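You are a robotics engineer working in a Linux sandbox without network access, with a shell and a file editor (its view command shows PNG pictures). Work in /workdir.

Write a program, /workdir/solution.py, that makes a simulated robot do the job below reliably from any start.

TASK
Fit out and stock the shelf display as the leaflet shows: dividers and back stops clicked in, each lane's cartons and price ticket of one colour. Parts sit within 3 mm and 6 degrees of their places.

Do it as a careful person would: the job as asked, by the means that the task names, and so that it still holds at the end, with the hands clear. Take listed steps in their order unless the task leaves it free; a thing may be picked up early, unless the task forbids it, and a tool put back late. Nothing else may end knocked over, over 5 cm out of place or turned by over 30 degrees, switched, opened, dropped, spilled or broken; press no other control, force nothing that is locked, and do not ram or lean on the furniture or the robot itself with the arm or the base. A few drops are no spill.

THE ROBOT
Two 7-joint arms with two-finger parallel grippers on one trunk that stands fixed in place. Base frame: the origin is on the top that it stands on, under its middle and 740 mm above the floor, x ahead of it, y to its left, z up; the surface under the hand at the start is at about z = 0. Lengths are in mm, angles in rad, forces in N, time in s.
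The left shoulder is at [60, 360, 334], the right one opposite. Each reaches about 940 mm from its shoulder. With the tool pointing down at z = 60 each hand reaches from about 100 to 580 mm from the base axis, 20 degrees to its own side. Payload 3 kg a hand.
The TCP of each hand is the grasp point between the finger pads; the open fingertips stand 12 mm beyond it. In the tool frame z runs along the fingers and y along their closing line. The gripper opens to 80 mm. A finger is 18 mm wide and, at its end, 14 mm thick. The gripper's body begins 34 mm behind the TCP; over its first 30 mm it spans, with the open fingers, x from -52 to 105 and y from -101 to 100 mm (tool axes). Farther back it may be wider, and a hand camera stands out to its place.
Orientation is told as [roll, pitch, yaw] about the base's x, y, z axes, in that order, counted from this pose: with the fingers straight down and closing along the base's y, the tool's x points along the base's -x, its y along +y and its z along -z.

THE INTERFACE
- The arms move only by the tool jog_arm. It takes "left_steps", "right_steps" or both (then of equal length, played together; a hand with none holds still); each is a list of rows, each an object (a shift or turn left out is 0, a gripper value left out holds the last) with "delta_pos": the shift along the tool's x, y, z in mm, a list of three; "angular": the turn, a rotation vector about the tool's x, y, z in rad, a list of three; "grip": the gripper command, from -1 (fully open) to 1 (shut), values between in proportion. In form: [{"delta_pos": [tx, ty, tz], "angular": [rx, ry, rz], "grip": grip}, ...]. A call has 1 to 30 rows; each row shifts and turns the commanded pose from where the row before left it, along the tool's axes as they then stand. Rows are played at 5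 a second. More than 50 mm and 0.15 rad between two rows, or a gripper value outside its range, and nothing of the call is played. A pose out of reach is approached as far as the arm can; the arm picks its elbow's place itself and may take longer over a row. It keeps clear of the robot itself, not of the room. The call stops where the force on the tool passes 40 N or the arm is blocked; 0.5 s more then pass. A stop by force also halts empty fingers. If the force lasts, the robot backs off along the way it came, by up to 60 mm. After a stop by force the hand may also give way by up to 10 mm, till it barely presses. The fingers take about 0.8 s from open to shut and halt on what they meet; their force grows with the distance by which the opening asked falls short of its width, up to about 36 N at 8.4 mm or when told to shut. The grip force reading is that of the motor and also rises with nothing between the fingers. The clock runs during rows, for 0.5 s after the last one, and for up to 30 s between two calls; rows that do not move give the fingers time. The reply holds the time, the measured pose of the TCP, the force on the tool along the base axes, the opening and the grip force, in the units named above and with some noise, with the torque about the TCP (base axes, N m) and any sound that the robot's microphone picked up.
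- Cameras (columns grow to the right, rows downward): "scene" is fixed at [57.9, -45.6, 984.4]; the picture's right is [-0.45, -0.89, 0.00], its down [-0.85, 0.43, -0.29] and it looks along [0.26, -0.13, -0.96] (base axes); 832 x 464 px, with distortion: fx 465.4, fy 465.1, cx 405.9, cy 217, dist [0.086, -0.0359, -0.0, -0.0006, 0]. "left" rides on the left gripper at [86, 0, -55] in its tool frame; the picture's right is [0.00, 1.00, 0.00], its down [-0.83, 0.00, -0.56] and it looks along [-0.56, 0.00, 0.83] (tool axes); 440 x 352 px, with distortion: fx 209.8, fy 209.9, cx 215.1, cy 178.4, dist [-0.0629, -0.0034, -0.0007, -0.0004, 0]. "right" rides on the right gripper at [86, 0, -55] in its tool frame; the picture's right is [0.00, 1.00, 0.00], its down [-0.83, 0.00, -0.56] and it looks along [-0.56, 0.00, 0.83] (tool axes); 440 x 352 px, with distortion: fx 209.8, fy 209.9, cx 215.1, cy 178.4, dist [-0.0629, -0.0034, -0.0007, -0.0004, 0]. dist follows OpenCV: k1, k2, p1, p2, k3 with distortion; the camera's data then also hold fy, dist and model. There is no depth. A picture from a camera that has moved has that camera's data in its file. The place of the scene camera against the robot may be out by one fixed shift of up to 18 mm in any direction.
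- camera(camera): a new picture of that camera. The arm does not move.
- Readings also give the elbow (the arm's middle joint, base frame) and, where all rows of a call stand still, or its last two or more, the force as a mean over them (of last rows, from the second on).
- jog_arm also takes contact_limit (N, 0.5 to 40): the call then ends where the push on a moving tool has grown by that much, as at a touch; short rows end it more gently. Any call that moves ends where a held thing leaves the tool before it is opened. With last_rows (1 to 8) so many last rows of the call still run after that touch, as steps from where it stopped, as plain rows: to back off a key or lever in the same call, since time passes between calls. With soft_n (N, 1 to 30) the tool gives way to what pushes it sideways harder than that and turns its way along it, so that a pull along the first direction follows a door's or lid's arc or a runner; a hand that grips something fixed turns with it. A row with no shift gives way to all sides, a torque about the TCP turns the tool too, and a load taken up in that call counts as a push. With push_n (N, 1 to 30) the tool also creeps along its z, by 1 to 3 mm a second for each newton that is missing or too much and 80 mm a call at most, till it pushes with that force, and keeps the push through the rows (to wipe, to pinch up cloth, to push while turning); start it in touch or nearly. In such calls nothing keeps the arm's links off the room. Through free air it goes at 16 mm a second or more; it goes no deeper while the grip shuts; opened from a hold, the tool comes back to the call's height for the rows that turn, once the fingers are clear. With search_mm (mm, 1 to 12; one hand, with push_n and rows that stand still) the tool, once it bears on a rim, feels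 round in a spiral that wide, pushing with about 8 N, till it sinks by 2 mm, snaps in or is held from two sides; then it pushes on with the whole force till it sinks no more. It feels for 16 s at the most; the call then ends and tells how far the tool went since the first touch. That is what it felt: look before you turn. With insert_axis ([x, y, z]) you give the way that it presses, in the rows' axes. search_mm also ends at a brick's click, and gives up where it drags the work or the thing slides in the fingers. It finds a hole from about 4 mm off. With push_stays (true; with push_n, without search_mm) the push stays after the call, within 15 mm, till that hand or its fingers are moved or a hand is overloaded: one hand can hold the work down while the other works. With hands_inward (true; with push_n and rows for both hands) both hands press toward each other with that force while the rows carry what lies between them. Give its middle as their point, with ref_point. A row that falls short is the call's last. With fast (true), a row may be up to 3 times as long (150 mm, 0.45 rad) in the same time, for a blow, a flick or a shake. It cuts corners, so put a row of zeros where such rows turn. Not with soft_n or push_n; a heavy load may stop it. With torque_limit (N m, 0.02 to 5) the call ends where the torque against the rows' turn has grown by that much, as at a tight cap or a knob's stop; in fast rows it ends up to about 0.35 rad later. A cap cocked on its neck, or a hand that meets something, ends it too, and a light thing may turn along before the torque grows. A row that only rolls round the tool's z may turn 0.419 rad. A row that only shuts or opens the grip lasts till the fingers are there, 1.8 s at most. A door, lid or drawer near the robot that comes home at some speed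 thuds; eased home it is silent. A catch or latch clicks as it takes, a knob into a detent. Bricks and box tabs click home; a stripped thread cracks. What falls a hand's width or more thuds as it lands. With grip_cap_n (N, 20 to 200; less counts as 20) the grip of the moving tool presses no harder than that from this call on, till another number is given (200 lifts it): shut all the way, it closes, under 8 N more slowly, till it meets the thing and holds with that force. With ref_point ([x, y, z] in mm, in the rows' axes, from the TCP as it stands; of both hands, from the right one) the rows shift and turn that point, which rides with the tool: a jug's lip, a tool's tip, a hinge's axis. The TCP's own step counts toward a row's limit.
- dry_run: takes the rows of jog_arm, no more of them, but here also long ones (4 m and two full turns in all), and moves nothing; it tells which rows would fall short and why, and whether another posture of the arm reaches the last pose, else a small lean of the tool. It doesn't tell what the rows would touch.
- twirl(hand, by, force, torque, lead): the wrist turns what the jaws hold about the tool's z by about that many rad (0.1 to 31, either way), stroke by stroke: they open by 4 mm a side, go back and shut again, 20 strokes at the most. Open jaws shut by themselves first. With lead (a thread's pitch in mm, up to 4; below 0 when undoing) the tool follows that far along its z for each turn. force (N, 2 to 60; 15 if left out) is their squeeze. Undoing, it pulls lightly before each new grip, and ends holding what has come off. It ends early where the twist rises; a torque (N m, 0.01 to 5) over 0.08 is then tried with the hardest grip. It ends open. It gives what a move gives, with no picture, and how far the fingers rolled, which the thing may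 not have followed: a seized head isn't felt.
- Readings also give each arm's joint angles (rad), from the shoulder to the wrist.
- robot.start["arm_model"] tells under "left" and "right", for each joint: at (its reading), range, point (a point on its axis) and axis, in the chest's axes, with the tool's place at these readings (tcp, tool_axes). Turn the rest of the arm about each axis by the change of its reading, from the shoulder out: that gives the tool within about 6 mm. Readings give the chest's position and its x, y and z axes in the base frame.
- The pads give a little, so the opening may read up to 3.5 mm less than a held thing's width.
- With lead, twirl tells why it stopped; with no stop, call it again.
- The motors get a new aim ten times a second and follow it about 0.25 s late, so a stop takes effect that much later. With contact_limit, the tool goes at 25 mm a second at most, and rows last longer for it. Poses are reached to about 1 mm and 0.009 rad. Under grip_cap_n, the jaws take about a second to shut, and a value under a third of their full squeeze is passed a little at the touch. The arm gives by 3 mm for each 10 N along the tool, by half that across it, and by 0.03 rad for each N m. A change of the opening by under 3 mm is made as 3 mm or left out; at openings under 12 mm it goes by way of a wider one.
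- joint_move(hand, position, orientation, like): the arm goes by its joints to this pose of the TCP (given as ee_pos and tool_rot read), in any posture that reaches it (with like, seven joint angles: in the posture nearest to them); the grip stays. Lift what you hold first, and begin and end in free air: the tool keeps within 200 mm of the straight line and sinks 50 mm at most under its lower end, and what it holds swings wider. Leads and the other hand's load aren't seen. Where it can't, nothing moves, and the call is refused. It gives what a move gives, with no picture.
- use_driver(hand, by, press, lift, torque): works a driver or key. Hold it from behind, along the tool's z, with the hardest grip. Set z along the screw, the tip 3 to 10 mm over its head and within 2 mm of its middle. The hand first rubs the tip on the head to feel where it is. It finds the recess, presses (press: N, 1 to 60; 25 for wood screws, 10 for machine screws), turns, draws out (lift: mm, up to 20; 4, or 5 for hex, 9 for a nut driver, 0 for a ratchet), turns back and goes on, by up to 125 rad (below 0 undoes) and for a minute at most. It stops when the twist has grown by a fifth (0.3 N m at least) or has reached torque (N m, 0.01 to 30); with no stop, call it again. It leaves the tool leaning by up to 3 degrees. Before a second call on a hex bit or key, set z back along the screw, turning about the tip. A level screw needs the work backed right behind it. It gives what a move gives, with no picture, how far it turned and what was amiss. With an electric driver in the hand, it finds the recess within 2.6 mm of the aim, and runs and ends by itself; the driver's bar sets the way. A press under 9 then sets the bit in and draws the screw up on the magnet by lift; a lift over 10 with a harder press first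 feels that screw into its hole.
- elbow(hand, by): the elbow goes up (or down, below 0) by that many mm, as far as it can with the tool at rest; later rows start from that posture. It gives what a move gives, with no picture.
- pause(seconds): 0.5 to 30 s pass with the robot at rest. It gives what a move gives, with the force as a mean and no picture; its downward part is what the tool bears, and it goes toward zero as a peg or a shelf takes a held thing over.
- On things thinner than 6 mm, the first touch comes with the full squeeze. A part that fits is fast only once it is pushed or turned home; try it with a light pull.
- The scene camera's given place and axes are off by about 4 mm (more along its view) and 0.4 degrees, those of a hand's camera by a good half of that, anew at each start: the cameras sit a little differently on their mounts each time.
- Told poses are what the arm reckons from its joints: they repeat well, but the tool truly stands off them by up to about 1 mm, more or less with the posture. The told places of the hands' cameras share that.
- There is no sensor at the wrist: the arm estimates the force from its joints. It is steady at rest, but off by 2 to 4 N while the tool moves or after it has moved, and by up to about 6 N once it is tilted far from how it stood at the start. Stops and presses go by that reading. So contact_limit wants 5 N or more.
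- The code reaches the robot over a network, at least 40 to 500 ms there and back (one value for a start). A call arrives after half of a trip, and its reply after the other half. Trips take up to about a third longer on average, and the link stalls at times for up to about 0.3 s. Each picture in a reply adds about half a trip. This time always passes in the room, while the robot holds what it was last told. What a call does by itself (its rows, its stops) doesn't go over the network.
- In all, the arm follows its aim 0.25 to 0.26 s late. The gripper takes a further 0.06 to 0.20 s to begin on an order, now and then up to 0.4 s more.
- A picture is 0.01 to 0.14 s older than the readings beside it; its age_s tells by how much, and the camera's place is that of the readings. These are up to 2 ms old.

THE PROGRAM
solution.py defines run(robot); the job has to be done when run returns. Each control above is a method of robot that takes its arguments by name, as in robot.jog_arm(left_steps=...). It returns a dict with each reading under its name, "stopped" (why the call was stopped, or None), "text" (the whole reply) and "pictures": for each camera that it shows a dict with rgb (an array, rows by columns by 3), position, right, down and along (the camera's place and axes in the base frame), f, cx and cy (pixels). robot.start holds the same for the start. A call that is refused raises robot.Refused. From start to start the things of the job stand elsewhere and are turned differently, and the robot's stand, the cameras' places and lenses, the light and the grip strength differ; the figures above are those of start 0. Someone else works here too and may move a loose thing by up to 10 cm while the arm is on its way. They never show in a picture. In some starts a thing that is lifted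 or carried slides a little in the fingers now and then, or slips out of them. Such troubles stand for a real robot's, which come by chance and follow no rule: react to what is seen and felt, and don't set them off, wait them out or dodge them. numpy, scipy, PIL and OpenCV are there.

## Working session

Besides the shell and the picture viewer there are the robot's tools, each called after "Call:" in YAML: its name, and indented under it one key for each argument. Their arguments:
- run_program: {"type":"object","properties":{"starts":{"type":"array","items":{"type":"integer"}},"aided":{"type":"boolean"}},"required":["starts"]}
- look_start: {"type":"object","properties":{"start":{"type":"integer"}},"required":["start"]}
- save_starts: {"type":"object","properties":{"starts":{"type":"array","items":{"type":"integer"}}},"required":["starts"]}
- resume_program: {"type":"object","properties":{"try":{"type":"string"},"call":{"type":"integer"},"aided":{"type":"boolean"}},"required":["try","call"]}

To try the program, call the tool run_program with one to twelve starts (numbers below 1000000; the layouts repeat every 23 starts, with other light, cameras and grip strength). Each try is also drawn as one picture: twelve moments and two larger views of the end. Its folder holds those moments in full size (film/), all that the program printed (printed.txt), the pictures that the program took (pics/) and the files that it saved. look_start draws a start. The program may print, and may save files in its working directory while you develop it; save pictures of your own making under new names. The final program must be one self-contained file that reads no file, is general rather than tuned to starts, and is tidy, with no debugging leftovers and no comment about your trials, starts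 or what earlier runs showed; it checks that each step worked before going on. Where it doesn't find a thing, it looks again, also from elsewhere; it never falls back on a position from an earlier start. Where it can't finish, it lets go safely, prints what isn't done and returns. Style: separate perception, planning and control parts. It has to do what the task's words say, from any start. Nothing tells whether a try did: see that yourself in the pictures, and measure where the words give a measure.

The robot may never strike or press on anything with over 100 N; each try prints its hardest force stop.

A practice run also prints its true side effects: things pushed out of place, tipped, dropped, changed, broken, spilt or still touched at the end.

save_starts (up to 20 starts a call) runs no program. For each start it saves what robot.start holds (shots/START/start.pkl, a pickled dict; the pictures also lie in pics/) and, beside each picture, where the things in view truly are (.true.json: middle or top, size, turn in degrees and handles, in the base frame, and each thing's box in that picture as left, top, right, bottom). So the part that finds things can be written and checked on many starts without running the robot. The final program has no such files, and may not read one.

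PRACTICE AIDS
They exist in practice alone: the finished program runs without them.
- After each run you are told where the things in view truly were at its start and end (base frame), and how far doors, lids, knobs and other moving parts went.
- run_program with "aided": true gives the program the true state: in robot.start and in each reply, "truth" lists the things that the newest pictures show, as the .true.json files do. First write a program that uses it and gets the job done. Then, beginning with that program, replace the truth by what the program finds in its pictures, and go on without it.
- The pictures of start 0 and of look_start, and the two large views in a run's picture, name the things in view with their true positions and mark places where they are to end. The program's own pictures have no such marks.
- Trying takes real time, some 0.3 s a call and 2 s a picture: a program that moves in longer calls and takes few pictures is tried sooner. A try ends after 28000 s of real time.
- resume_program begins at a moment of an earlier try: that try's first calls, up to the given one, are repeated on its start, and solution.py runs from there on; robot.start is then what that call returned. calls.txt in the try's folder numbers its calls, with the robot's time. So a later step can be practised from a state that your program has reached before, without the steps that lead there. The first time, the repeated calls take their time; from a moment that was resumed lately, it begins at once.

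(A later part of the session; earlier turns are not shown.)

View /tmp/v.png

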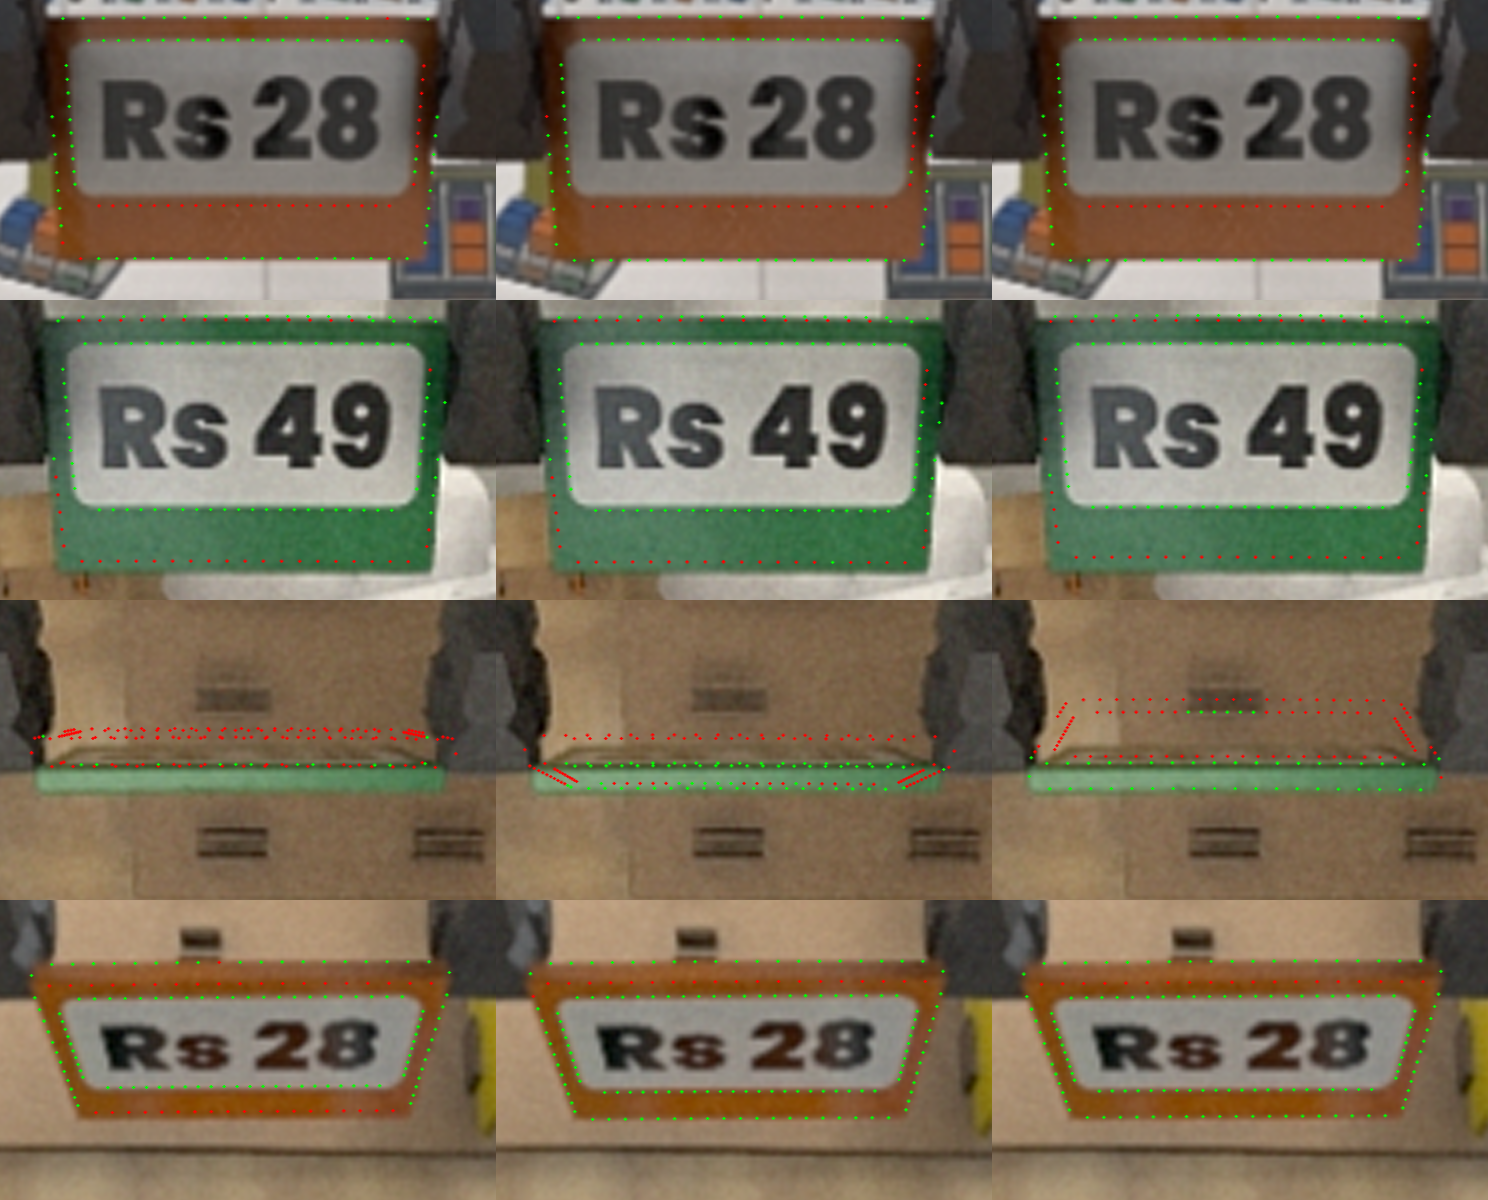

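```bash
cd /workdir; cat > /tmp/e.py <<'E'
exec(open('dev/sub.py').read())
sub('c_edges.py','''        outline = (facing.max(1) > 0.03) & (facing.min(1) < 0)
''','''        is_printed = (edges.first * edges.second).sum(1) < -0.99
        outline = (facing.max(1) > np.where(is_printed, 0.3, 0.03)) & (facing.min(1) < 0)
''','''a crease also where it borders a face that looks up."""''','''a crease also where it borders a face that looks up.
    The edge of something printed has opposite normals, like that of a sheet."""''')
E
python3 /tmp/e.py; cat > /tmp/t.py <<'E'
exec(open('/workdir/dev/heldset.py').read().split("if __name")[0])
import inspect
H=[h for k in (0,1) for h in pickle.load(open(f'/workdir/dev/held{k}.pkl','rb')) if h['kind']=='ticket']; R=None; C=[]
for h in H:
    if R is None or R.id!=h['run']: R=Run(h['run']); R.id=h['run']
    C.append((h,R.view(h['calls'][0])))
W=R.place(10**6); W.parts=[]; W.boards={}
src=inspect.getsource(ticket_outline)
for lo,hi,x in ((7.3,27.2,21.5),(8.1,27.6,21.5),(8.1,27.9,21.6),(8.4,27.6,21.6),(7.8,27.6,21.6),(8.4,27.6,21.2)):
    exec(src.replace('7.3',str(lo)).replace('27.2',str(hi)).replace('21.5',str(x))); TICKET.edges={c:ticket_outline(c) for c in LANE_COLOURS}; out=[]
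    for h,v in C:
        p=Part(TICKET,h['col'],None); w=v.tool@Watch(W).locate_held(p,h['held'],v,.1); e=h['truth']['centre']-apply(w,TICKET.middle)
        out.append([np.linalg.norm(e[:2]),abs(e[2]),abs(P(w)[4]-h['truth']['tilt']),Traces(v,p.edges.at(w),TICKET.boxes.at(w),3).matched().mean(),e[2],e@unit(w[:3,3]-v.eye)])
    print(lo,hi,x,np.nanmean(out,0).round(3).tolist(),(np.array(out)[:,:3]>(2,3,3.5)).sum(0))
E
time python3 /tmp/t.py
```

```text
7.3 27.2 21.5 [0.779, 0.511, 0.641, 0.709, 0.087, -0.328] [4 3 3]
8.1 27.6 21.5 [0.773, 0.523, 0.601, 0.725, 0.11, -0.336] [3 3 3]
8.1 27.9 21.6 [0.765, 0.522, 0.609, 0.683, 0.088, -0.303] [2 3 3]
8.4 27.6 21.6 [0.758, 0.53, 0.603, 0.718, 0.145, -0.317] [3 3 3]
7.8 27.6 21.6 [0.796, 0.53, 0.623, 0.702, 0.073, -0.324] [4 3 3]
8.4 27.6 21.2 [0.7, 0.497, 0.586, 0.742, 0.059, -0.186] [2 3 3]
real	1m26.773s
user	1m25.933s
sys	0m1.379s
```

```bash
cd /workdir; sed -i 's/^for lo,hi,x in .*/for lo,hi,x in eval(sys.argv[1]):/' /tmp/t.py; python3 /tmp/t.py "((8.4,27.6,21.0),(8.4,27.3,21.0),(8.7,27.4,21.0))" & python3 /tmp/t.py "((8.4,27.4,20.8),(8.1,27.3,21.0),(8.4,27.3,21.15))"; wait
```

```text
8.4 27.4 20.8 [0.711, 0.51, 0.571, 0.74, -0.072, 0.005] [2 3 3]
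8.1 27.3 21.0 [0.705, 0.503, 0.551, 0.759, -0.09, -0.025] [3 3 3]
8.4 27.3 21.15 [0.693, 0.491, 0.499, 0.764, -0.004, -0.1] [2 3 3]
8.4 27.6 21.0 [0.697, 0.498, 0.609, 0.739, -0.031, -0.047] [2 3 3]
8.4 27.3 21.0 [0.697, 0.495, 0.502, 0.761, -0.062, -0.01] [2 3 3]
8.7 27.4 21.0 [0.694, 0.493, 0.503, 0.744, -0.015, -0.016] [2 3 3]
```

```bash
cd /workdir; cat > /tmp/e.py <<'E'
exec(open('dev/sub.py').read())
sub('d_models.py','[(-21.5, 7.3), (21.5, 7.3), (21.5, 27.2), (-21.5, 27.2), (-21.5, 7.3)]','[(-21.1, 8.4), (21.1, 8.4), (21.1, 27.3), (-21.1, 27.3), (-21.1, 8.4)]')
sub('k_handler.py','view, 0.08 if hold.misses else 0.18)','view, 0.08 if hold.misses or hold.part.kind is TICKET else 0.18)')
E
python3 /tmp/e.py; python3 - <<'E'
import pickle
o={**pickle.load(open('/tmp/ev0.pkl','rb')),**pickle.load(open('/tmp/ev1.pkl','rb'))}; print(len(o)); pickle.dump(o,open('/tmp/evold.pkl','wb'))
E
cat > /tmp/names.py <<'E'
exec(open('/workdir/dev/load.py').read())
import os
for f in sorted(glob.glob('/workdir/dev/cases/*.pkl')):
    n=os.path.basename(f)[:-4]; W,V,p,odd,T=case(n)
    if any(k in(TICKET,FENCE) for k,*_ in odd) or any(q.kind in(TICKET,FENCE) for q in W.lost): print(n)
E
N=$(python3 /tmp/names.py); echo $N | wc -w; time dev/ev.sh $N | cut -c1-150
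```

```text
130
79
Still running in the background as job /tmp/bash_jobs.1000/28d299306980 (pid 22819).
```

```bash
cd /workdir; J=/tmp/bash_jobs.1000/28d299306980; cat $J/rc 2>/dev/null; tail -n 100 $J/stdout | cut -c1-200; ps aux | grep python | head
```

```text
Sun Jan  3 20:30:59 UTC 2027
130
79
agent    22970  0.0  0.0   4320  2668 ?        S    20:42   0:00 grep python
```

```bash
cd /workdir; cat dev/ev.sh; cat dev/evalcases.py; wc -l src/*.py; ls -la /tmp/ev*
```

```text
#!/bin/bash
cd /workdir; export OMP_NUM_THREADS=1
python3 dev/evalcases.py 0 "$@" & (sleep 1; python3 dev/evalcases.py 1 "$@"); wait
python3 - <<'E'
import pickle
o={**pickle.load(open('/tmp/ev0.pkl','rb')),**pickle.load(open('/tmp/ev1.pkl','rb'))}
for n in sorted(o,key=lambda n:[int(x) for x in n.split('_')]): print(o[n]['line'].replace('back stop','stop'))
E
exec(open('/workdir/dev/load.py').read())
import os,resource
resource.setrlimit(resource.RLIMIT_AS,(1400<<20,1400<<20))
names=sorted((os.path.basename(f)[:-4] for f in glob.glob('/workdir/dev/cases/*.pkl')),key=lambda n:[int(x) for x in n.split('_')])
if len(sys.argv)>2: names=[n for n in names if n in sys.argv[2:] or n[3:] in sys.argv[2:]]
out={}
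for n in names[int(sys.argv[1])::2]:
    W,V,p,odd,T=case(n)
    if not V: continue
    DEBUG=[]; before={q:(q.pose,q.seat,q in W.lost) for q in W.parts+W.lost}
    t0=time.process_time(); Watch(W).update(V,p); dt=time.process_time()-t0
    def td(kind,where):
        c=[(np.linalg.norm(apply(where,kind.middle)-t['centre']),t['tilt']) for t in T if TN[kind.name] in t['name']]
        return min(c or [(999,0)])
    ch=[]
    for q,o in before.items():
        if q in W.lost: ch.append(f"{q.name}:{'still ' if o[2] else 'NEW '}lost")
        elif o[2] or q.seat is not o[1] or differ(q.kind,q.pose,o[0],3,.1):
            d,ti=td(q.kind,q.pose); ch.append(f"{q.name}:{'found' if o[2] else 'UNSEAT' if o[1] and not q.seat else 'moved'}{'+seat' if q.seat else ''} d{d:.0f} t{P(q.pose)[4]:.0f}/{ti}")
    left=[f'{k.name}@{ti}' for k,c,ti,_ in odd if min([np.linalg.norm(q.middle()-c) for q in W.parts if q.kind is k] or [999])>6]
    out[n]=dict(line=f"{n[3:]} v{len(V)} {dt:.0f}s {'; '.join(ch)} {'LEFT '+' '.join(left) if left else ''}",
       dbg=[(k.name,c,f.match,f.seen,a,g,bool(o),*td(k,f.pose),P(f.pose)) for k,c,f,a,g,o in DEBUG])
    print(out[n]['line'].replace('back stop','stop'),resource.getrusage(0).ru_maxrss//1024,file=open(f'/tmp/evp{sys.argv[1]}.txt','a'),flush=True)
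pickle.dump(out,open(f'/tmp/ev{sys.argv[1]}.pkl','wb'))
   213 src/a_geometry.py
   144 src/b_robot.py
   331 src/c_edges.py
   219 src/d_models.py
   291 src/e_finding.py
   205 src/e_workplace.py
   218 src/e_zwatch.py
   153 src/f_motion.py
   269 src/g_grasps.py
   248 src/g_routes.py
   207 src/g_tasks.py
   105 src/h_rig.py
   140 src/i_arms.py
   322 src/k_handler.py
   133 src/l_job.py
  3198 total
-rw-r--r-- 1 agent agent   6307 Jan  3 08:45 /tmp/ev.txt
-rw-r--r-- 1 agent agent 125119 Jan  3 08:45 /tmp/ev0.pkl
-rw-r--r-- 1 agent agent 112034 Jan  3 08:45 /tmp/ev1.pkl
-rw-r--r-- 1 agent agent 563568 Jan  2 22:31 /tmp/ev2.pkl
-rw-r--r-- 1 agent agent   9168 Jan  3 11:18 /tmp/ev_all.txt
-rw-r--r-- 1 agent agent 239833 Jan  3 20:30 /tmp/evold.pkl
-rw-r--r-- 1 agent agent   3167 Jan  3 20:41 /tmp/evp0.txt
-rw-r--r-- 1 agent agent   2859 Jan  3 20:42 /tmp/evp1.txt
```

```bash
cd /workdir; cat src/l_job.py src/k_handler.py
```

```text
# =============================================================================
# THE JOB
# =============================================================================

MOST_SETBACKS = 10  # for each of the leaflet's steps
MOST_DRAGS = 6
SIDES = QUARTER + np.array([0.75, -0.75, np.pi])  # headings in the base's frame: twice at its front, once at its back
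SWEEPS = np.linspace((950, 1080), (190, 310), 4).T  # where the cameras go, counted from the wall on the right


class Job:
    def __init__(self, robot):
        self.rig, self.place = Rig(robot), Workplace()
        self.arms, self.watch = Arms(self.rig, self.place), Watch(self.place)
        self.handler = Handler(self.arms, self.watch)
        self.drags = 0
        self.turns = itertools.cycle((0.0, 0.6, -0.6))

    def run(self):
        self.survey()
        if self.place.missing():
            print(f"Nothing is done, as this was not found: {', '.join(self.place.missing())}.")
        else:
            self.assemble()

    def survey(self):
        """Finds the kit, from more places if need be, and calibrates the cameras on it."""
        rig, place = self.rig, self.place
        views = [rig.view(hand, rig.robot.start["pictures"][hand]) for hand in HANDS]
        self._calibrate(views, {view.hand: rough_mount(view, rig.told_mount[view.hand]) for view in views}, [])
        place.note_walls(views)
        for hand in HANDS:
            self.arms.rise(hand, TALLEST + 50)
        for columns in SWEEPS:
            views += self.arms.sweep(place.right + columns)
            place.note_walls(views)
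            place.read_survey(views)
            if place.marks():
                self._calibrate(views, rig.mount, place.marks())
                place.read_survey(views)
            if not place.missing() and not place.lost:
                break

    def _calibrate(self, views, mounts, marks):
        self.rig.mount = calibrate(views, mounts, marks, self.place.things() if marks else Boxes())
        for view in views:
            view.mount_at(self.rig.mount[view.hand])

    def assemble(self):
        """Goes through the leaflet's steps, and once more through those that could not be done."""
        for _ in range(2):
            self.take_steps()
        if self.arms.hold:
            self.attempt(self.handler.let_go)
        for hand in HANDS:
            self.attempt(self.arms.park, hand)
        for seat in self.place.open_seats(SEATS):
            print(f"Not done: the {seat.kind.name} at {seat.pose[:2, 3]} on the base.")

    def take_steps(self):
        """Takes the earliest step that is not done, and looks whether what stands loose in the display is still right."""
        place, chances = self.place, [3] * len(STEPS)
        while due := [k for k, step in enumerate(STEPS) if chances[k] and place.open_seats(step)]:
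            step = STEPS[due[0]]
            self.fill(step)
            chances[due[0]] = 0 if place.open_seats(step) else chances[due[0]] - 1
            if not step[0].kind.clicks:
                self.attempt(self.look_again, place.base[:3, 3], 0.0)

    def fill(self, step):
        """Fills the seats of one step."""
        place, setbacks, may_drag, may_search = self.place, 0, True, True
        for _ in range(6 * len(step) + MOST_SETBACKS):
            seats = place.open_seats(step)
            if self.arms.hold:
                way = way_to_leave(place, self.arms.hold) if self.arms.hold.tries < 10 else None
                done = self.attempt(self.handler.leave, *way) if way else self.attempt(self.handler.let_go)
            elif not seats or setbacks >= MOST_SETBACKS:
                return
            else:
                early = early_drag(place) if may_drag and self.drags < MOST_DRAGS else None
                carry = early or next_carry(place, seats) or freeing_drag(place, seats) or rescue(place, seats)
                if carry:
                    done = self.attempt(self.handler.perform, carry)
                elif may_search:
                    done = self.attempt(self.search, seats)
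                else:
                    return
                self.drags += bool(early)
                may_drag, may_search = bool(early) or not done, bool(carry)
            setbacks += not done

    def attempt(self, action, *arguments):
        """Tries an action; after a setback the hands draw back and the cameras look again."""
        try:
            action(*arguments)
            return True
        except Setback as setback:
            print(setback)
            point = setback.point
        for _ in range(3):
            try:
                self.arms.check_hold()
                self.handler.withdraw()
                if point is not None:
                    self.look_again(point, next(self.turns))
                break
            except Setback as setback:
                print(setback)
                point = point if setback.point is None else setback.point
        return False

    def look_again(self, point, turn):
        """Looks at a spot from three sides, and over the whole bench if a part is missing there."""
        views = self.arms.look_round(point, 290, yaw_of(self.place.base) + turn + SIDES)
        self.watch.update(views, point)
        if self.place.lost:
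            self.watch.update(views + self.arms.sweep(self.place.right + SWEEPS[0]), point)

    def search(self, seats):
        """With no way to go on, looks from nearer and from other sides at the parts needed, and on the boards."""
        place = self.place
        needed = dict.fromkeys(place.lost + [part for seat in seats for part in place.candidates(seat)])
        points = [part.middle() for part in needed] + [where[:3, 3] for where in place.boards.values()]
        for k, point in enumerate(points):
            if place.lost or k < len(needed):
                self.watch.update(self.arms.look_round(point, 230, (1.05, np.pi, -1.05)), point)


def run(robot):
    Job(robot).run()


# =============================================================================
# CONTROL: taking, passing on and leaving parts
# =============================================================================

TOUCH, HARDEST_PUSH = 8.0, 30.0  # N
GENTLE_GRIP, FULL_GRIP = 20, 200
OVERSHOOT = 2.0  # of a finger that opens from a hold
LONGEST_SLIDE = 24.0  # by which a part may sit higher in the fingers than it seems to


class Handler:
    """Handles the parts, looking before each step and checking after it."""

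    def __init__(self, arms, watch):
        self.arms, self.watch, self.rig, self.place = arms, watch, arms.rig, arms.place
        self.way_down = {}
        self.alarms = 0

    def perform(self, carry):
        (self.drag if carry.slide else self.carry if carry.take.grasp.width else self.rake)(carry)

    def carry(self, carry):
        part, take = carry.source.part, carry.take
        self._grip(carry.source, take, functools.partial(self._locate, part))
        held = inverse(self.rig.tool(take.hand)) @ part.pose
        if self.rig.opening(take.hand) < take.grasp.width + 2.5:
            held = squared(held, take.grasp)
        self.arms.take_hold(Hold(part, take.hand, held, take.grasp, carry.target))
        self.place.parts.remove(part)
        part.moves += 1
        self._lift()
        if carry.handover:
            self._pass_on(carry.handover, carry.leave)
        self.leave(carry.target, carry.leave)

    def drag(self, carry):
        """Slides a board over the bench."""
        def locate(views, doubt):
            return self._locate_board(board, views[-1], doubt) @ carry.source.on_board

        hand, board = carry.take.hand, carry.source.board
        self._grip(carry.source, carry.take, locate)
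        grip = inverse(carry.slide[0]) @ self.rig.aim[hand]
        self.rig.jog(hand, *[where @ grip for where in carry.slide[1:]], step=3)
        self.rig.jog(hand, self.rig.corrected(hand, carry.slide[-1] @ grip), step=2)
        self.rig.jog(hand, rest=3, soft_n=3)
        self.place.move(board, self.rig.tool(hand) @ inverse(grip))
        self.rig.set_fingers(hand, carry.leave.opening)
        self.way_down[hand] = carry.leave.tools
        self.withdraw()
        self._locate_board(board, self.arms.look(hand), 8.0)

    def rake(self, carry):
        """Draws a part over the bench with the shut fingers bearing on it."""
        part, hand, tools = carry.source.part, carry.take.hand, carry.take.tools
        shift = carry.target.where[:3, 3] - carry.source.where[:3, 3]
        part.moves += 1
        self._arrive(carry.take)
        tools = moved_along(tools, self._locate(part, [self.arms.look(hand)], 5.0) @ carry.take.grasp.tool)
        self.rig.set_fingers(hand, 0)
        self._come_down(hand, tools[:-1] + [shifted(tools[-1], 6 * Z)], carry.source)
        self.rig.press(hand, TOUCH)
        bearing = self.rig.aim[hand]
        self.rig.press(hand, TOUCH, shifted(bearing, shift))
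        self.way_down[hand] = moved_along(carry.leave.tools, self.rig.aim[hand])
        part.pose = shifted(part.pose, (self.rig.aim[hand] - bearing)[:3, 3] * (1, 1, 0))
        self.withdraw()
        self.watch.update(self.arms.look_round(part.middle(), 260, (0.0, 2.1, -2.1)), part.middle())

    def leave(self, station, access):
        """Puts the held part down, or into its socket or clip."""
        hold, hand = self.arms.hold, access.hand
        hold.tries += 1
        self._arrive(access)
        where = self._look_to_leave(station, 6.0)
        if np.any(np.array(apart(where @ inverse(hold.pose), access.tools[-1])) > (3.0, 0.04)):
            raise Setback(f"the {hold.part.name} needs another way down")
        tools = moved_along(access.tools, where @ inverse(hold.pose))
        upper, lower = cut_at_hover(tools, hand_boxes(hold.grasp.span) + hold.boxes(), self.place.things(), 6.5)
        self._come_down(hand, upper, station)
        where = self._look_to_leave(station, 2.5)
        tools = moved_along(upper[-1:] + lower, where @ inverse(hold.pose))
        if not self._insert(tools, station):
            self._check_reach(hand, station)
            hold.misses += 1
            hold.part.mishaps[hand, hold.grasp] += 1
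            raise Setback(f"the {hold.part.name} did not go home")
        opening = max(access.opening, self.rig.opening(hand) + 3.3)
        if hold.part.kind is CARTON:
            self._rise_clear(hand, opening)
        self.rig.set_fingers(hand, opening)
        self.arms.hold = None
        self.place.note(hold.part, shifted(where, (station.where[2, 3] - where[2, 3]) * Z), station.seat)
        self.withdraw(upper[-1][2, 3])
        self._check_left(hold.part, self.arms.look(hand))
        self.withdraw()
        self.alarms = 0

    def let_go(self):
        """Lowers the held part till it touches something, and lets go of it."""
        hold, start = self.arms.hold, self.rig.aim[self.arms.hold.hand]
        self.way_down[hold.hand] = [start]
        self.rig.jog(hold.hand, shifted(start, -self.arms.load().corners()[..., 2].min() * Z), step=5, contact_limit=TOUCH)
        self.rig.set_fingers(hold.hand, hold.grasp.span + 2 * TAKING_PLAY)
        self.arms.drop_hold("had to be let go")

    def withdraw(self, height=np.inf):
        """Takes each hand back up the way it came, at first straight up; it stays below `height` if that is given."""
        for hand, tools in list(self.way_down.items()):
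            here = self.rig.aim[hand]
            above = [tool for tool in tools[::-1] if here[2, 3] + 2 < tool[2, 3] <= height + 0.1]
            if above:
                first = shifted(here, min(above[0][2, 3] - here[2, 3], 25) * Z)
                self.rig.jog(hand, first, step=5, contact_limit=25)
                self.rig.jog(hand, *above)
            if height == np.inf:
                del self.way_down[hand]

    def _arrive(self, access):
        hand = access.hand
        self.arms.park(other_hand(hand))
        effort = np.linalg.norm((access.joints - self.rig.joints(hand)) * JOINT_SWEEP, axis=1) / 4000
        self.arms.go(hand, access.joints[np.argmin(access.costs + effort)])

    def _check_reach(self, hand, station):
        if self.rig.is_cramped:
            self.place.out_of_reach.append((hand, station.where[:3, 3]))
            raise Setback(f"the {hand} arm is too cramped to get down with the {station.part.name}")

    def _rise_clear(self, hand, opening):
        """The fingers overshoot as they open, so between two cartons they first rise just clear of their tops."""
        cartons = Boxes.joined(part.boxes() for part in self.place.parts if part.kind is CARTON)
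        fingers = finger_boxes(opening + 2 * OVERSHOOT)
        tools = [shifted(self.rig.aim[hand], rise * Z) for rise in range(13)]
        clear = next((tool for tool in tools if fingers.at(tool).gap(cartons) > 2.4), tools[0])
        if clear is not tools[0]:
            self.rig.jog(hand, clear, step=3)

    def _come_down(self, hand, tools, station):
        self.way_down[hand] = tools
        if not self.rig.jog(hand, *tools[1:], step=5, contact_limit=1.5 * TOUCH):
            self._check_reach(hand, station)
            raise Setback(f"the {hand} hand was stopped on its way down", self.rig.tool(hand)[:3, 3])

    def _lower(self, hand, tools):
        """Follows the poses in short stages that make up for the arm's lag; tells whether nothing was touched."""
        return all(self.rig.jog(hand, self.rig.corrected(hand, tool), step=4, contact_limit=TOUCH)
                   for tool in spaced(tools, 14))

    def _locate(self, part, views, doubt):
        """A part's pose by all these pictures, if the newest still shows it there."""
        if self.watch.locate(part, views[-1:], doubt).is_below(0.28):
            raise Setback(f"the {part.name} is not seen where it was", part.middle())
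        part.pose = self.watch.locate(part, views, doubt).pose
        return part.pose

    def _locate_board(self, board, view, doubt):
        where = self.watch.locate_board(board, [view], doubt)
        if where is None:
            raise Setback(f"the {board.name} is not seen where it was", self.place.boards[board][:3, 3])
        return where

    def _check_surroundings(self, view, where):
        """Asks for a new look if something near the work has moved, but not over and over for the same step."""
        spots = self.watch.surprises(view, where[:3, 3]) if self.alarms < 2 else []
        if spots:
            self.alarms += 1
            raise Setback("something has moved", spots[0])

    def _grip(self, station, access, locate):
        """Goes down to a thing, locating it on the way, and shuts the fingers on it."""
        def look_for_goal(doubt, leeway):
            views.append(self.arms.look(hand))
            tool = locate(views, doubt) @ access.grasp.tool
            self._check_surroundings(views[-1], station.where)
            if np.any(np.array(apart(tool, access.tools[-1])) > leeway):
                raise Setback(f"the {part.name} needs another grasp")
            return tool

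        hand, part, views = access.hand, station.part, []
        self.rig.set_fingers(hand, access.opening, grip_cap_n=GENTLE_GRIP if part.kind in (CARTON, TICKET) else FULL_GRIP)
        part.mishaps[hand, access.grasp] += 1
        self._arrive(access)
        goal = look_for_goal(5.0, (4.0, 0.08))
        upper, lower = cut_at_hover(moved_along(access.tools, goal), hand_boxes(access.opening), self.place.things(), 8.5)
        self._come_down(hand, upper, station)
        goal = look_for_goal(3.0, (6.0, 0.12))
        self._lower(hand, moved_along(upper[-1:] + lower, goal))
        reached = apart(self.rig.tool(hand), goal)[0] < 3.5
        if reached:
            self.rig.set_fingers(hand, 0)
        else:
            self._check_reach(hand, station)
        if not (reached and self.arms.is_gripping(hand, access.grasp)):
            self.rig.set_fingers(hand, access.opening)
            raise Setback(f"the fingers missed the {part.name}", part.middle())
        part.mishaps[hand, access.grasp] -= 1

    def _lift(self):
        hold = self.arms.hold
        free = self.rig.jog(hold.hand, shifted(self.rig.aim[hold.hand], 12 * Z), step=3, contact_limit=2 * TOUCH)
        self.arms.check_hold()
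        if not free:
            self.rig.set_fingers(hold.hand, hold.grasp.span + 2 * TAKING_PLAY)
            self.arms.hold = None
            self.place.note(hold.part, hold.part.pose)
            hold.part.mishaps[hold.hand, hold.grasp] += 1
            raise Setback(f"the {hold.part.name} does not come free", hold.part.middle())
        self.withdraw()
        self.arms.check_hold()

    def _pass_on(self, handover, access):
        hold, grasp = self.arms.hold, access.grasp
        giver, taker = hold.hand, access.hand
        self.arms.go(giver, handover.giver)
        self.arms.check_hold()
        hold.pose = self.watch.locate_held(hold.part, hold.pose, self.rig.look(giver), 0.18)
        if handover_room(hold.true_grasp(), grasp) < 3:
            raise Setback(f"the {hold.part.name} cannot be passed on as it is held")
        self.rig.set_fingers(taker, grasp.width + 14, grip_cap_n=GENTLE_GRIP)
        self.arms.go(taker, handover.taker)
        stand_off = self.rig.aim[taker]
        where = self.rig.tool(giver) @ hold.pose
        for back in (STAND_OFF, 28):
            self.rig.jog(taker, backed(where @ grasp.tool, back), step=4, contact_limit=TOUCH)
            giving = hand_boxes(hold.grasp.width).at(self.rig.tool(giver))
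            where = self.watch.locate_offered(hold.part, where, self.rig.look(taker), giving)
        reached = self._lower(taker, [backed(where @ grasp.tool, back) for back in (28, 0)])
        if reached:
            self.rig.set_fingers(taker, 0, grip_cap_n=GENTLE_GRIP if hold.part.kind in (CARTON, TICKET) else FULL_GRIP)
        if not (reached and self.arms.is_gripping(taker, grasp)):
            self.rig.set_fingers(taker, grasp.width + 14)
            self.rig.jog(taker, stand_off, step=5)
            hold.part.mishaps[giver, hold.grasp] += 1
            raise Setback(f"the {taker} hand missed the {hold.part.name}")
        self.rig.set_fingers(giver, hold.grasp.width + 14)
        held = squared(inverse(self.rig.tool(taker)) @ where, grasp)
        self.arms.take_hold(Hold(hold.part, taker, held, grasp, hold.target))
        self.rig.jog(giver, backed(self.rig.aim[giver], STAND_OFF), step=5, contact_limit=2 * TOUCH)
        self.arms.check_hold()

    def _look_to_leave(self, station, doubt):
        """Where a picture shows the held part's place; how the part is held is measured anew."""
        hold = self.arms.hold
        self.arms.check_hold()
        view = self.rig.look(hold.hand)
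        hold.pose = self.watch.locate_held(hold.part, hold.pose, view, 0.08 if hold.misses or hold.part.kind is TICKET else 0.18)
        view = view.without(self.arms.load().grown(1.0))
        where = self._locate_board(station.board, view, doubt) @ station.on_board if station.board else station.where
        self._check_surroundings(view, where)
        return where

    def _insert(self, tools, station):
        """Lowers the held part along the tool poses till it bears, and presses it home; tells whether it got there."""
        hold, goal, rim, snaps = self.arms.hold, tools[-1], station.rim, self.rig.snaps
        hand, clicks = hold.hand, bool(station.seat) and hold.part.kind.clicks

        def height():
            return self.rig.tool(hand)[2, 3] - goal[2, 3]

        def is_down():
            return abs(height()) < (1.5 if hold.has_slid() else max(rim - 2.5, 4.2))

        def has_clicked():
            return self.rig.snaps > snaps

        over = [shifted(goal, (rim + lift) * Z) for lift in (4.5, 1.5)]
        if self._lower(hand, [tool for tool in tools if tool[2, 3] > over[0][2, 3]] + over):
            self.rig.jog(hand, self.rig.corrected(hand, shifted(goal, -LONGEST_SLIDE * Z)), step=2, contact_limit=TOUCH)
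        is_in = is_down()
        for force in (10, 18, 28, HARDEST_PUSH, HARDEST_PUSH) if clicks else (8, 10) if rim else ():
            if height() > rim + 8 or (has_clicked() if clicks else is_in and height() < 1.3):
                break
            feeling = {"search_mm": 3} if not is_in else {"soft_n": 3} if force == HARDEST_PUSH else {}
            is_in |= self.rig.press(hand, force, **feeling) or is_down()
            if is_in and (feeling and not has_clicked() or not clicks):  # feeling round leaves a part leaning
                straight = between(shifted(goal, height() * Z), self.rig.tool(hand), 0.25)
                self.rig.jog(hand, straight, step=2, contact_limit=TOUCH)
        self.arms.check_hold()
        if clicks:
            return has_clicked() or is_in and self._holds_fast(hand)
        return is_in and (height() < 2.5 or hold.misses > 0) if rim else height() < 3.5

    def _holds_fast(self, hand):
        """Tries a part that has been pressed in with a light pull, which may also make it click."""
        snaps, start = self.rig.snaps, self.rig.aim[hand]
        if self.rig.jog(hand, shifted(start, 6 * Z), step=1, contact_limit=0.75 * TOUCH) and self.rig.snaps == snaps:
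            return False
        self.rig.jog(hand, start, step=2, contact_limit=2 * TOUCH)
        return True

    def _check_left(self, part, view):
        """Makes sure that a part has stayed where it was put."""
        found = self.watch.review(part, [view])
        if found.is_below(0.22) or found.is_above(0.4) and has_strayed(part.kind, part.pose, found.pose, True):
            raise Setback(f"the {part.name} is not seen to stand as it was put", part.middle())


def squared(held, grasp):
    """A part's pose in the tool's frame once the pads have turned it square and centred it."""
    k = np.abs(held[1, :3]).argmax()
    sine = np.cross(held[:3, k] * np.sign(held[1, k]), Y)
    held = pose(turn=rot_of(unit(sine) * np.arcsin(np.linalg.norm(sine)))) @ held
    return shifted(held, -apply(held, grasp.tool[:3, 3])[1] * Y)


def moved_along(tools, goal):
    """The tool poses, all shifted and turned on the spot as the last one is to reach the goal."""
    shift, turn = goal[:3, 3] - tools[-1][:3, 3], goal[:3, :3] @ tools[-1][:3, :3].T
    return [pose(tool[:3, 3] + shift, turn @ tool[:3, :3]) for tool in tools]


def cut_at_hover(tools, body, things, room):
    """A way down in two parts, cut where the body first comes within `room` of the things."""
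    for k, ends in enumerate(zip(tools, tools[1:]), 1):
        chain = spaced(ends, 3)
        for hover, tool in zip(chain, chain[1:]):
            if body.at(tool).gap(things) < room:
                return tools[:k] + [hover], tools[k:]
    return tools, tools[-1:]
```

```bash
cd /workdir; J=/tmp/bash_jobs.1000/28d299306980; for i in $(seq 1 50); do [ -f $J/rc ] && break; sleep 10; done; cat $J/rc; tail -n 90 $J/stdout | cut -c1-200; wc -l /tmp/evp*.txt
```

```text
0
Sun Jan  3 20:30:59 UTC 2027
130
79
0_344 v3 19s fence:found d1 t0/0 
0_430 v3 8s  LEFT fence@0
0_680 v2 16s blue ticket:found d9 t99/0 LEFT fence@0 ticket@0
0_702 v10 58s blue ticket:still lost LEFT fence@0 ticket@0
0_743 v3 55s blue ticket:found d0 t0/0; green ticket:found d1 t90/88 LEFT fence@0
0_820 v3 12s  LEFT fence@0
0_865 v3 15s  LEFT fence@0
1_526 v3 19s fence:found d1 t0/1 
1_573 v3 17s fence:found d1 t0/0 LEFT fence@0
1_591 v3 20s fence:moved d1 t0/0 LEFT fence@0
1_640 v3 12s  LEFT fence@0 fence@0
1_660 v3 12s  LEFT fence@0 fence@0
1_827 v3 22s fence:moved d1 t0/0; green carton:found d1 t0/0 LEFT fence@0
1_894 v3 23s orange carton:found d1 t90/90 LEFT fence@0 fence@0
1_982 v2 4s  LEFT fence@0 fence@0
1_1278 v3 18s fence:moved d1 t14/14 LEFT fence@1
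1_1289 v3 5s  LEFT fence@14 fence@1
1_1322 v3 10s  LEFT fence@14 fence@1
2_365 v3 20s fence:found d0 t0/0 
2_451 v3 8s  LEFT fence@0
2_477 v3 16s fence:moved d1 t0/0; orange carton:found d1 t0/0 
2_671 v3 18s header:moved d1 t4/4; green carton:found d1 t86/86 LEFT fence@0
2_715 v3 3s  LEFT fence@0
2_728 v3 8s  LEFT fence@0
2_742 v3 5s green carton:moved d1 t87/86 LEFT fence@0
2_756 v3 15s  LEFT fence@0
2_796 v3 28s header:moved d3 t0/4; orange carton:found d1 t90/90 LEFT fence@0
2_1257 v3 14s fence:UNSEAT d2 t0/6; stop:moved d999 t90/0 LEFT fence@0
2_1266 v3 20s fence:UNSEAT d2 t0/6 LEFT fence@0
2_1278 v3 24s fence:UNSEAT d2 t0/6 LEFT fence@0
2_1292 v3 8s  LEFT fence@0
2_1537 v3 20s  LEFT fence@0
3_377 v3 17s fence:found d1 t90/90 
3_407 v3 26s fence:found d1 t71/112 
3_487 v3 7s  LEFT fence@112
3_502 v3 11s fence:moved d2 t70/112 
3_973 v3 28s green carton:UNSEAT d1 t0/0; orange ticket:still lost LEFT ticket@9
3_993 v11 49s orange ticket:still lost LEFT ticket@9
3_1031 v3 24s orange ticket:still lost LEFT ticket@9
3_1048 v3 9s orange ticket:still lost LEFT ticket@9
3_1067 v3 16s orange ticket:found d1 t9/9 
4_347 v3 16s fence:found+seat d1 t0/1 
4_380 v3 20s green ticket:moved d1 t14/14; fence:found d2 t80/103 LEFT fence@1
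4_493 v3 16s fence:moved+seat d1 t0/0 
4_890 v1 15s green ticket:found d11 t130/38 LEFT fence@0 ticket@38
4_965 v3 29s blue carton:moved d1 t0/0; header:UNSEAT d4 t3/6 LEFT fence@0 ticket@38
4_975 v3 12s header:moved d1 t6/6 LEFT fence@0 ticket@38
4_1365 v3 22s blue carton:UNSEAT d1 t0/0; blue carton:UNSEAT d1 t5/6; header:UNSEAT d3 t0/3 LEFT fence@0 ticket@38
5_987 v3 37s green ticket:found d1 t11/9 
5_1009 v11 110s green ticket:found d0 t12/9 
13_417 v3 16s fence:found d1 t86/94 
13_735 v3 4s orange carton:still lost LEFT fence@0 carton@0
13_763 v3 7s orange carton:still lost LEFT fence@0 carton@0
13_796 v3 34s orange carton:found+seat d3 t0/0; blue ticket:found d1 t0/0 LEFT fence@0
13_818 v11 102s orange carton:found+seat d2 t0/0; blue ticket:found d0 t0/0 LEFT fence@0
13_858 v3 20s orange carton:found+seat d2 t0/0 LEFT fence@0
13_879 v11 47s orange carton:found+seat d2 t0/0 LEFT fence@0
13_1198 v3 59s blue ticket:moved d1 t90/90; orange carton:found+seat d2 t0/0 LEFT fence@0
13_1219 v11 177s fence:moved+seat d1 t0/0; blue ticket:moved d1 t90/90; orange carton:found+seat d2 t0/0 
13_1292 v3 20s orange carton:found d3 t7/0 LEFT fence@0
13_1305 v3 18s orange carton:found+seat d2 t0/0 LEFT fence@0
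13_1604 v3 13s orange carton:found d41 t35/0 LEFT fence@0 carton@0
13_1813 v3 20s orange carton:found+seat d2 t0/0 LEFT fence@0
13_1834 v11 56s orange carton:found+seat d2 t0/0 LEFT fence@0
13_2099 v3 47s orange ticket:moved d1 t90/90; orange carton:found+seat d2 t0/0 LEFT fence@0
13_2122 v11 70s orange carton:found+seat d2 t0/0 LEFT fence@0 ticket@90
13_2145 v3 16s blue carton:UNSEAT d6 t3/0; fence:moved d3 t88/90; orange carton:found+seat d2 t0/0 LEFT fence@0
13_2155 v2 5s orange carton:still lost LEFT fence@0 carton@0
13_2171 v3 19s blue carton:moved d5 t1/0; orange carton:found+seat d2 t0/0 LEFT fence@0
13_2593 v3 52s green ticket:moved d1 t90/90; orange carton:found d1 t0/0 LEFT fence@0
13_2614 v11 122s blue carton:moved+seat d1 t0/0; green ticket:moved d1 t90/90; orange carton:found+seat d2 t0/0 LEFT fence@0
14_787 v3 28s orange ticket:moved d1 t0/0; green ticket:found d0 t0/0 
16_955 v3 7s fence:moved d1 t14/14; blue ticket:moved d0 t0/0; orange ticket:moved d1 t0/0; fence:moved d0 t13/14; green ticket:moved d0 t13/14 
16_995 v3 20s fence:moved d1 t13/14; green ticket:moved d1 t11/14; fence:found d1 t90/90 
16_1053 v3 16s green ticket:moved d0 t12/14; fence:found d1 t90/90 
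16_2045 v3 35s green ticket:moved d1 t90/90; orange carton:found+seat d1 t0/0 
16_2066 v11 86s green ticket:moved d1 t90/90; orange carton:found+seat d1 t0/0 
16_2248 v3 27s fence:moved d1 t90/90; orange carton:found+seat d2 t0/0 
16_2267 v11 80s fence:moved d1 t90/90; orange carton:found+seat d2 t0/0 
  73 /tmp/evp0.txt
  70 /tmp/evp1.txt
 143 total
```

```bash
cd /workdir; python3 - <<'E'
import pickle,re
o={**pickle.load(open('/tmp/ev0.pkl','rb')),**pickle.load(open('/tmp/ev1.pkl','rb'))}
old=pickle.load(open('/tmp/evold.pkl','rb'))
def norm(s): 
    s=re.sub(r' \d+s ',' ',s); s=re.sub(r'd[0-3] ','d~ ',s); s=re.sub(r't\d+/','t/',s); return s.strip()
for n in sorted(o,key=lambda n:[int(x) for x in n.split('_')]):
    if n in old and norm(old[n]['line'])!=norm(o[n]['line']):
        print('OLD',old[n]['line']); print('NEW',o[n]['line'])
E
```

```text
OLD 0_344 v3 10s fence:still lost LEFT fence@0
NEW 0_344 v3 19s fence:found d1 t0/0 
OLD 0_743 v3 15s blue ticket:still lost; green ticket:found d2 t81/88 LEFT fence@0 ticket@0
NEW 0_743 v3 55s blue ticket:found d0 t0/0; green ticket:found d1 t90/88 LEFT fence@0
OLD 1_526 v3 9s fence:still lost LEFT fence@1
NEW 1_526 v3 19s fence:found d1 t0/1 
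OLD 1_573 v3 7s fence:still lost LEFT fence@0 fence@0
NEW 1_573 v3 17s fence:found d1 t0/0 LEFT fence@0
OLD 1_591 v3 9s fence:moved d275 t90/0 LEFT fence@0 fence@0
NEW 1_591 v3 20s fence:moved d1 t0/0 LEFT fence@0
OLD 1_827 v3 8s green carton:found d1 t0/0 LEFT fence@0 fence@0
NEW 1_827 v3 22s fence:moved d1 t0/0; green carton:found d1 t0/0 LEFT fence@0
OLD 1_1278 v3 6s  LEFT fence@14 fence@1
NEW 1_1278 v3 18s fence:moved d1 t14/14 LEFT fence@1
OLD 1_1322 v3 4s blue carton:UNSEAT d2 t0/0 LEFT fence@14 fence@1
NEW 1_1322 v3 10s  LEFT fence@14 fence@1
OLD 2_365 v3 7s fence:still lost LEFT fence@0
NEW 2_365 v3 20s fence:found d0 t0/0 
OLD 2_477 v3 10s orange carton:found d1 t0/0 LEFT fence@0
NEW 2_477 v3 16s fence:moved d1 t0/0; orange carton:found d1 t0/0 
OLD 2_1257 v3 7s back stop:moved d999 t90/0 LEFT fence@0
NEW 2_1257 v3 14s fence:UNSEAT d2 t0/6; back stop:moved d999 t90/0 LEFT fence@0
OLD 2_1266 v3 10s  LEFT fence@0
NEW 2_1266 v3 20s fence:UNSEAT d2 t0/6 LEFT fence@0
OLD 2_1278 v3 12s  LEFT fence@0
NEW 2_1278 v3 24s fence:UNSEAT d2 t0/6 LEFT fence@0
OLD 3_973 v3 8s orange ticket:found d571 t22/0 LEFT ticket@9
NEW 3_973 v3 28s green carton:UNSEAT d1 t0/0; orange ticket:still lost LEFT ticket@9
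OLD 3_1031 v3 8s orange ticket:found d2 t0/9 
NEW 3_1031 v3 24s orange ticket:still lost LEFT ticket@9
OLD 3_1067 v3 4s orange ticket:found+seat d2 t0/9 
NEW 3_1067 v3 16s orange ticket:found d1 t9/9 
OLD 4_493 v3 6s  LEFT fence@0
NEW 4_493 v3 16s fence:moved+seat d1 t0/0 
OLD 4_890 v1 4s green ticket:found d19 t90/38 LEFT fence@0 ticket@38
NEW 4_890 v1 15s green ticket:found d11 t130/38 LEFT fence@0 ticket@38
OLD 4_965 v3 6s blue carton:moved d2 t0/0 LEFT fence@0 ticket@38 header@6
NEW 4_965 v3 29s blue carton:moved d1 t0/0; header:UNSEAT d4 t3/6 LEFT fence@0 ticket@38
OLD 13_735 v3 2s orange carton:found d21 t165/0 LEFT fence@0 carton@0
NEW 13_735 v3 4s orange carton:still lost LEFT fence@0 carton@0
OLD 13_858 v3 12s orange carton:found d1 t180/0 LEFT fence@0
NEW 13_858 v3 20s orange carton:found+seat d2 t0/0 LEFT fence@0
OLD 13_1198 v3 18s fence:moved+seat d1 t0/0; blue ticket:moved d1 t90/90; orange carton:found+seat d2 t0/0 
NEW 13_1198 v3 59s blue ticket:moved d1 t90/90; orange carton:found+seat d2 t0/0 LEFT fence@0
OLD 13_1292 v3 13s orange carton:found+seat d2 t0/0 LEFT fence@0
NEW 13_1292 v3 20s orange carton:found d3 t7/0 LEFT fence@0
OLD 13_1604 v3 7s orange carton:found+seat d2 t0/0 LEFT fence@0
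NEW 13_1604 v3 13s orange carton:found d41 t35/0 LEFT fence@0 carton@0
OLD 13_2171 v3 10s blue carton:moved d3 t3/0; orange carton:found+seat d2 t0/0 LEFT fence@0
NEW 13_2171 v3 19s blue carton:moved d5 t1/0; orange carton:found+seat d2 t0/0 LEFT fence@0
OLD 13_2593 v3 18s blue carton:moved+seat d1 t0/0; green ticket:moved d2 t95/90; orange carton:found+seat d2 t0/0 LEFT fence@0
NEW 13_2593 v3 52s green ticket:moved d1 t90/90; orange carton:found d1 t0/0 LEFT fence@0
OLD 14_787 v3 9s green ticket:still lost LEFT ticket@0
NEW 14_787 v3 28s orange ticket:moved d1 t0/0; green ticket:found d0 t0/0 
OLD 16_955 v3 6s fence:moved d3 t0/14; blue ticket:moved d0 t0/0; orange ticket:moved d1 t0/0; fence:moved d4 t0/14; green ticket:moved d3 t0/14 
NEW 16_955 v3 7s fence:moved d1 t14/14; blue ticket:moved d0 t0/0; orange ticket:moved d1 t0/0; fence:moved d0 t13/14; green ticket:moved d0 t13/14 
OLD 16_995 v3 9s fence:moved d4 t0/14; fence:found d1 t90/90 
NEW 16_995 v3 20s fence:moved d1 t13/14; green ticket:moved d1 t11/14; fence:found d1 t90/90 
OLD 16_1053 v3 10s fence:found d1 t90/90 
NEW 16_1053 v3 16s green ticket:moved d0 t12/14; fence:found d1 t90/90 
OLD 16_2045 v3 14s green ticket:moved d1 t90/90; orange carton:found d1 t180/0 
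NEW 16_2045 v3 35s green ticket:moved d1 t90/90; orange carton:found+seat d1 t0/0 
```

```bash
cd /workdir; cp -r src /tmp/src039; dev/build.sh; python3 -c "import ast;ast.parse(open('solution.py').read())"; wc solution.py; df -h /workdir | tail -1; free -m | head -2; ls
```

```text
built
  3316  20481 173242 solution.py
/dev/vda        252G  5.5G   76G   7% /
               total        used        free      shared  buff/cache   available
Mem:            3984         359        3337          13         531        3625
__pycache__
dev
pics
runs
shots
solution.py
src
start0
```

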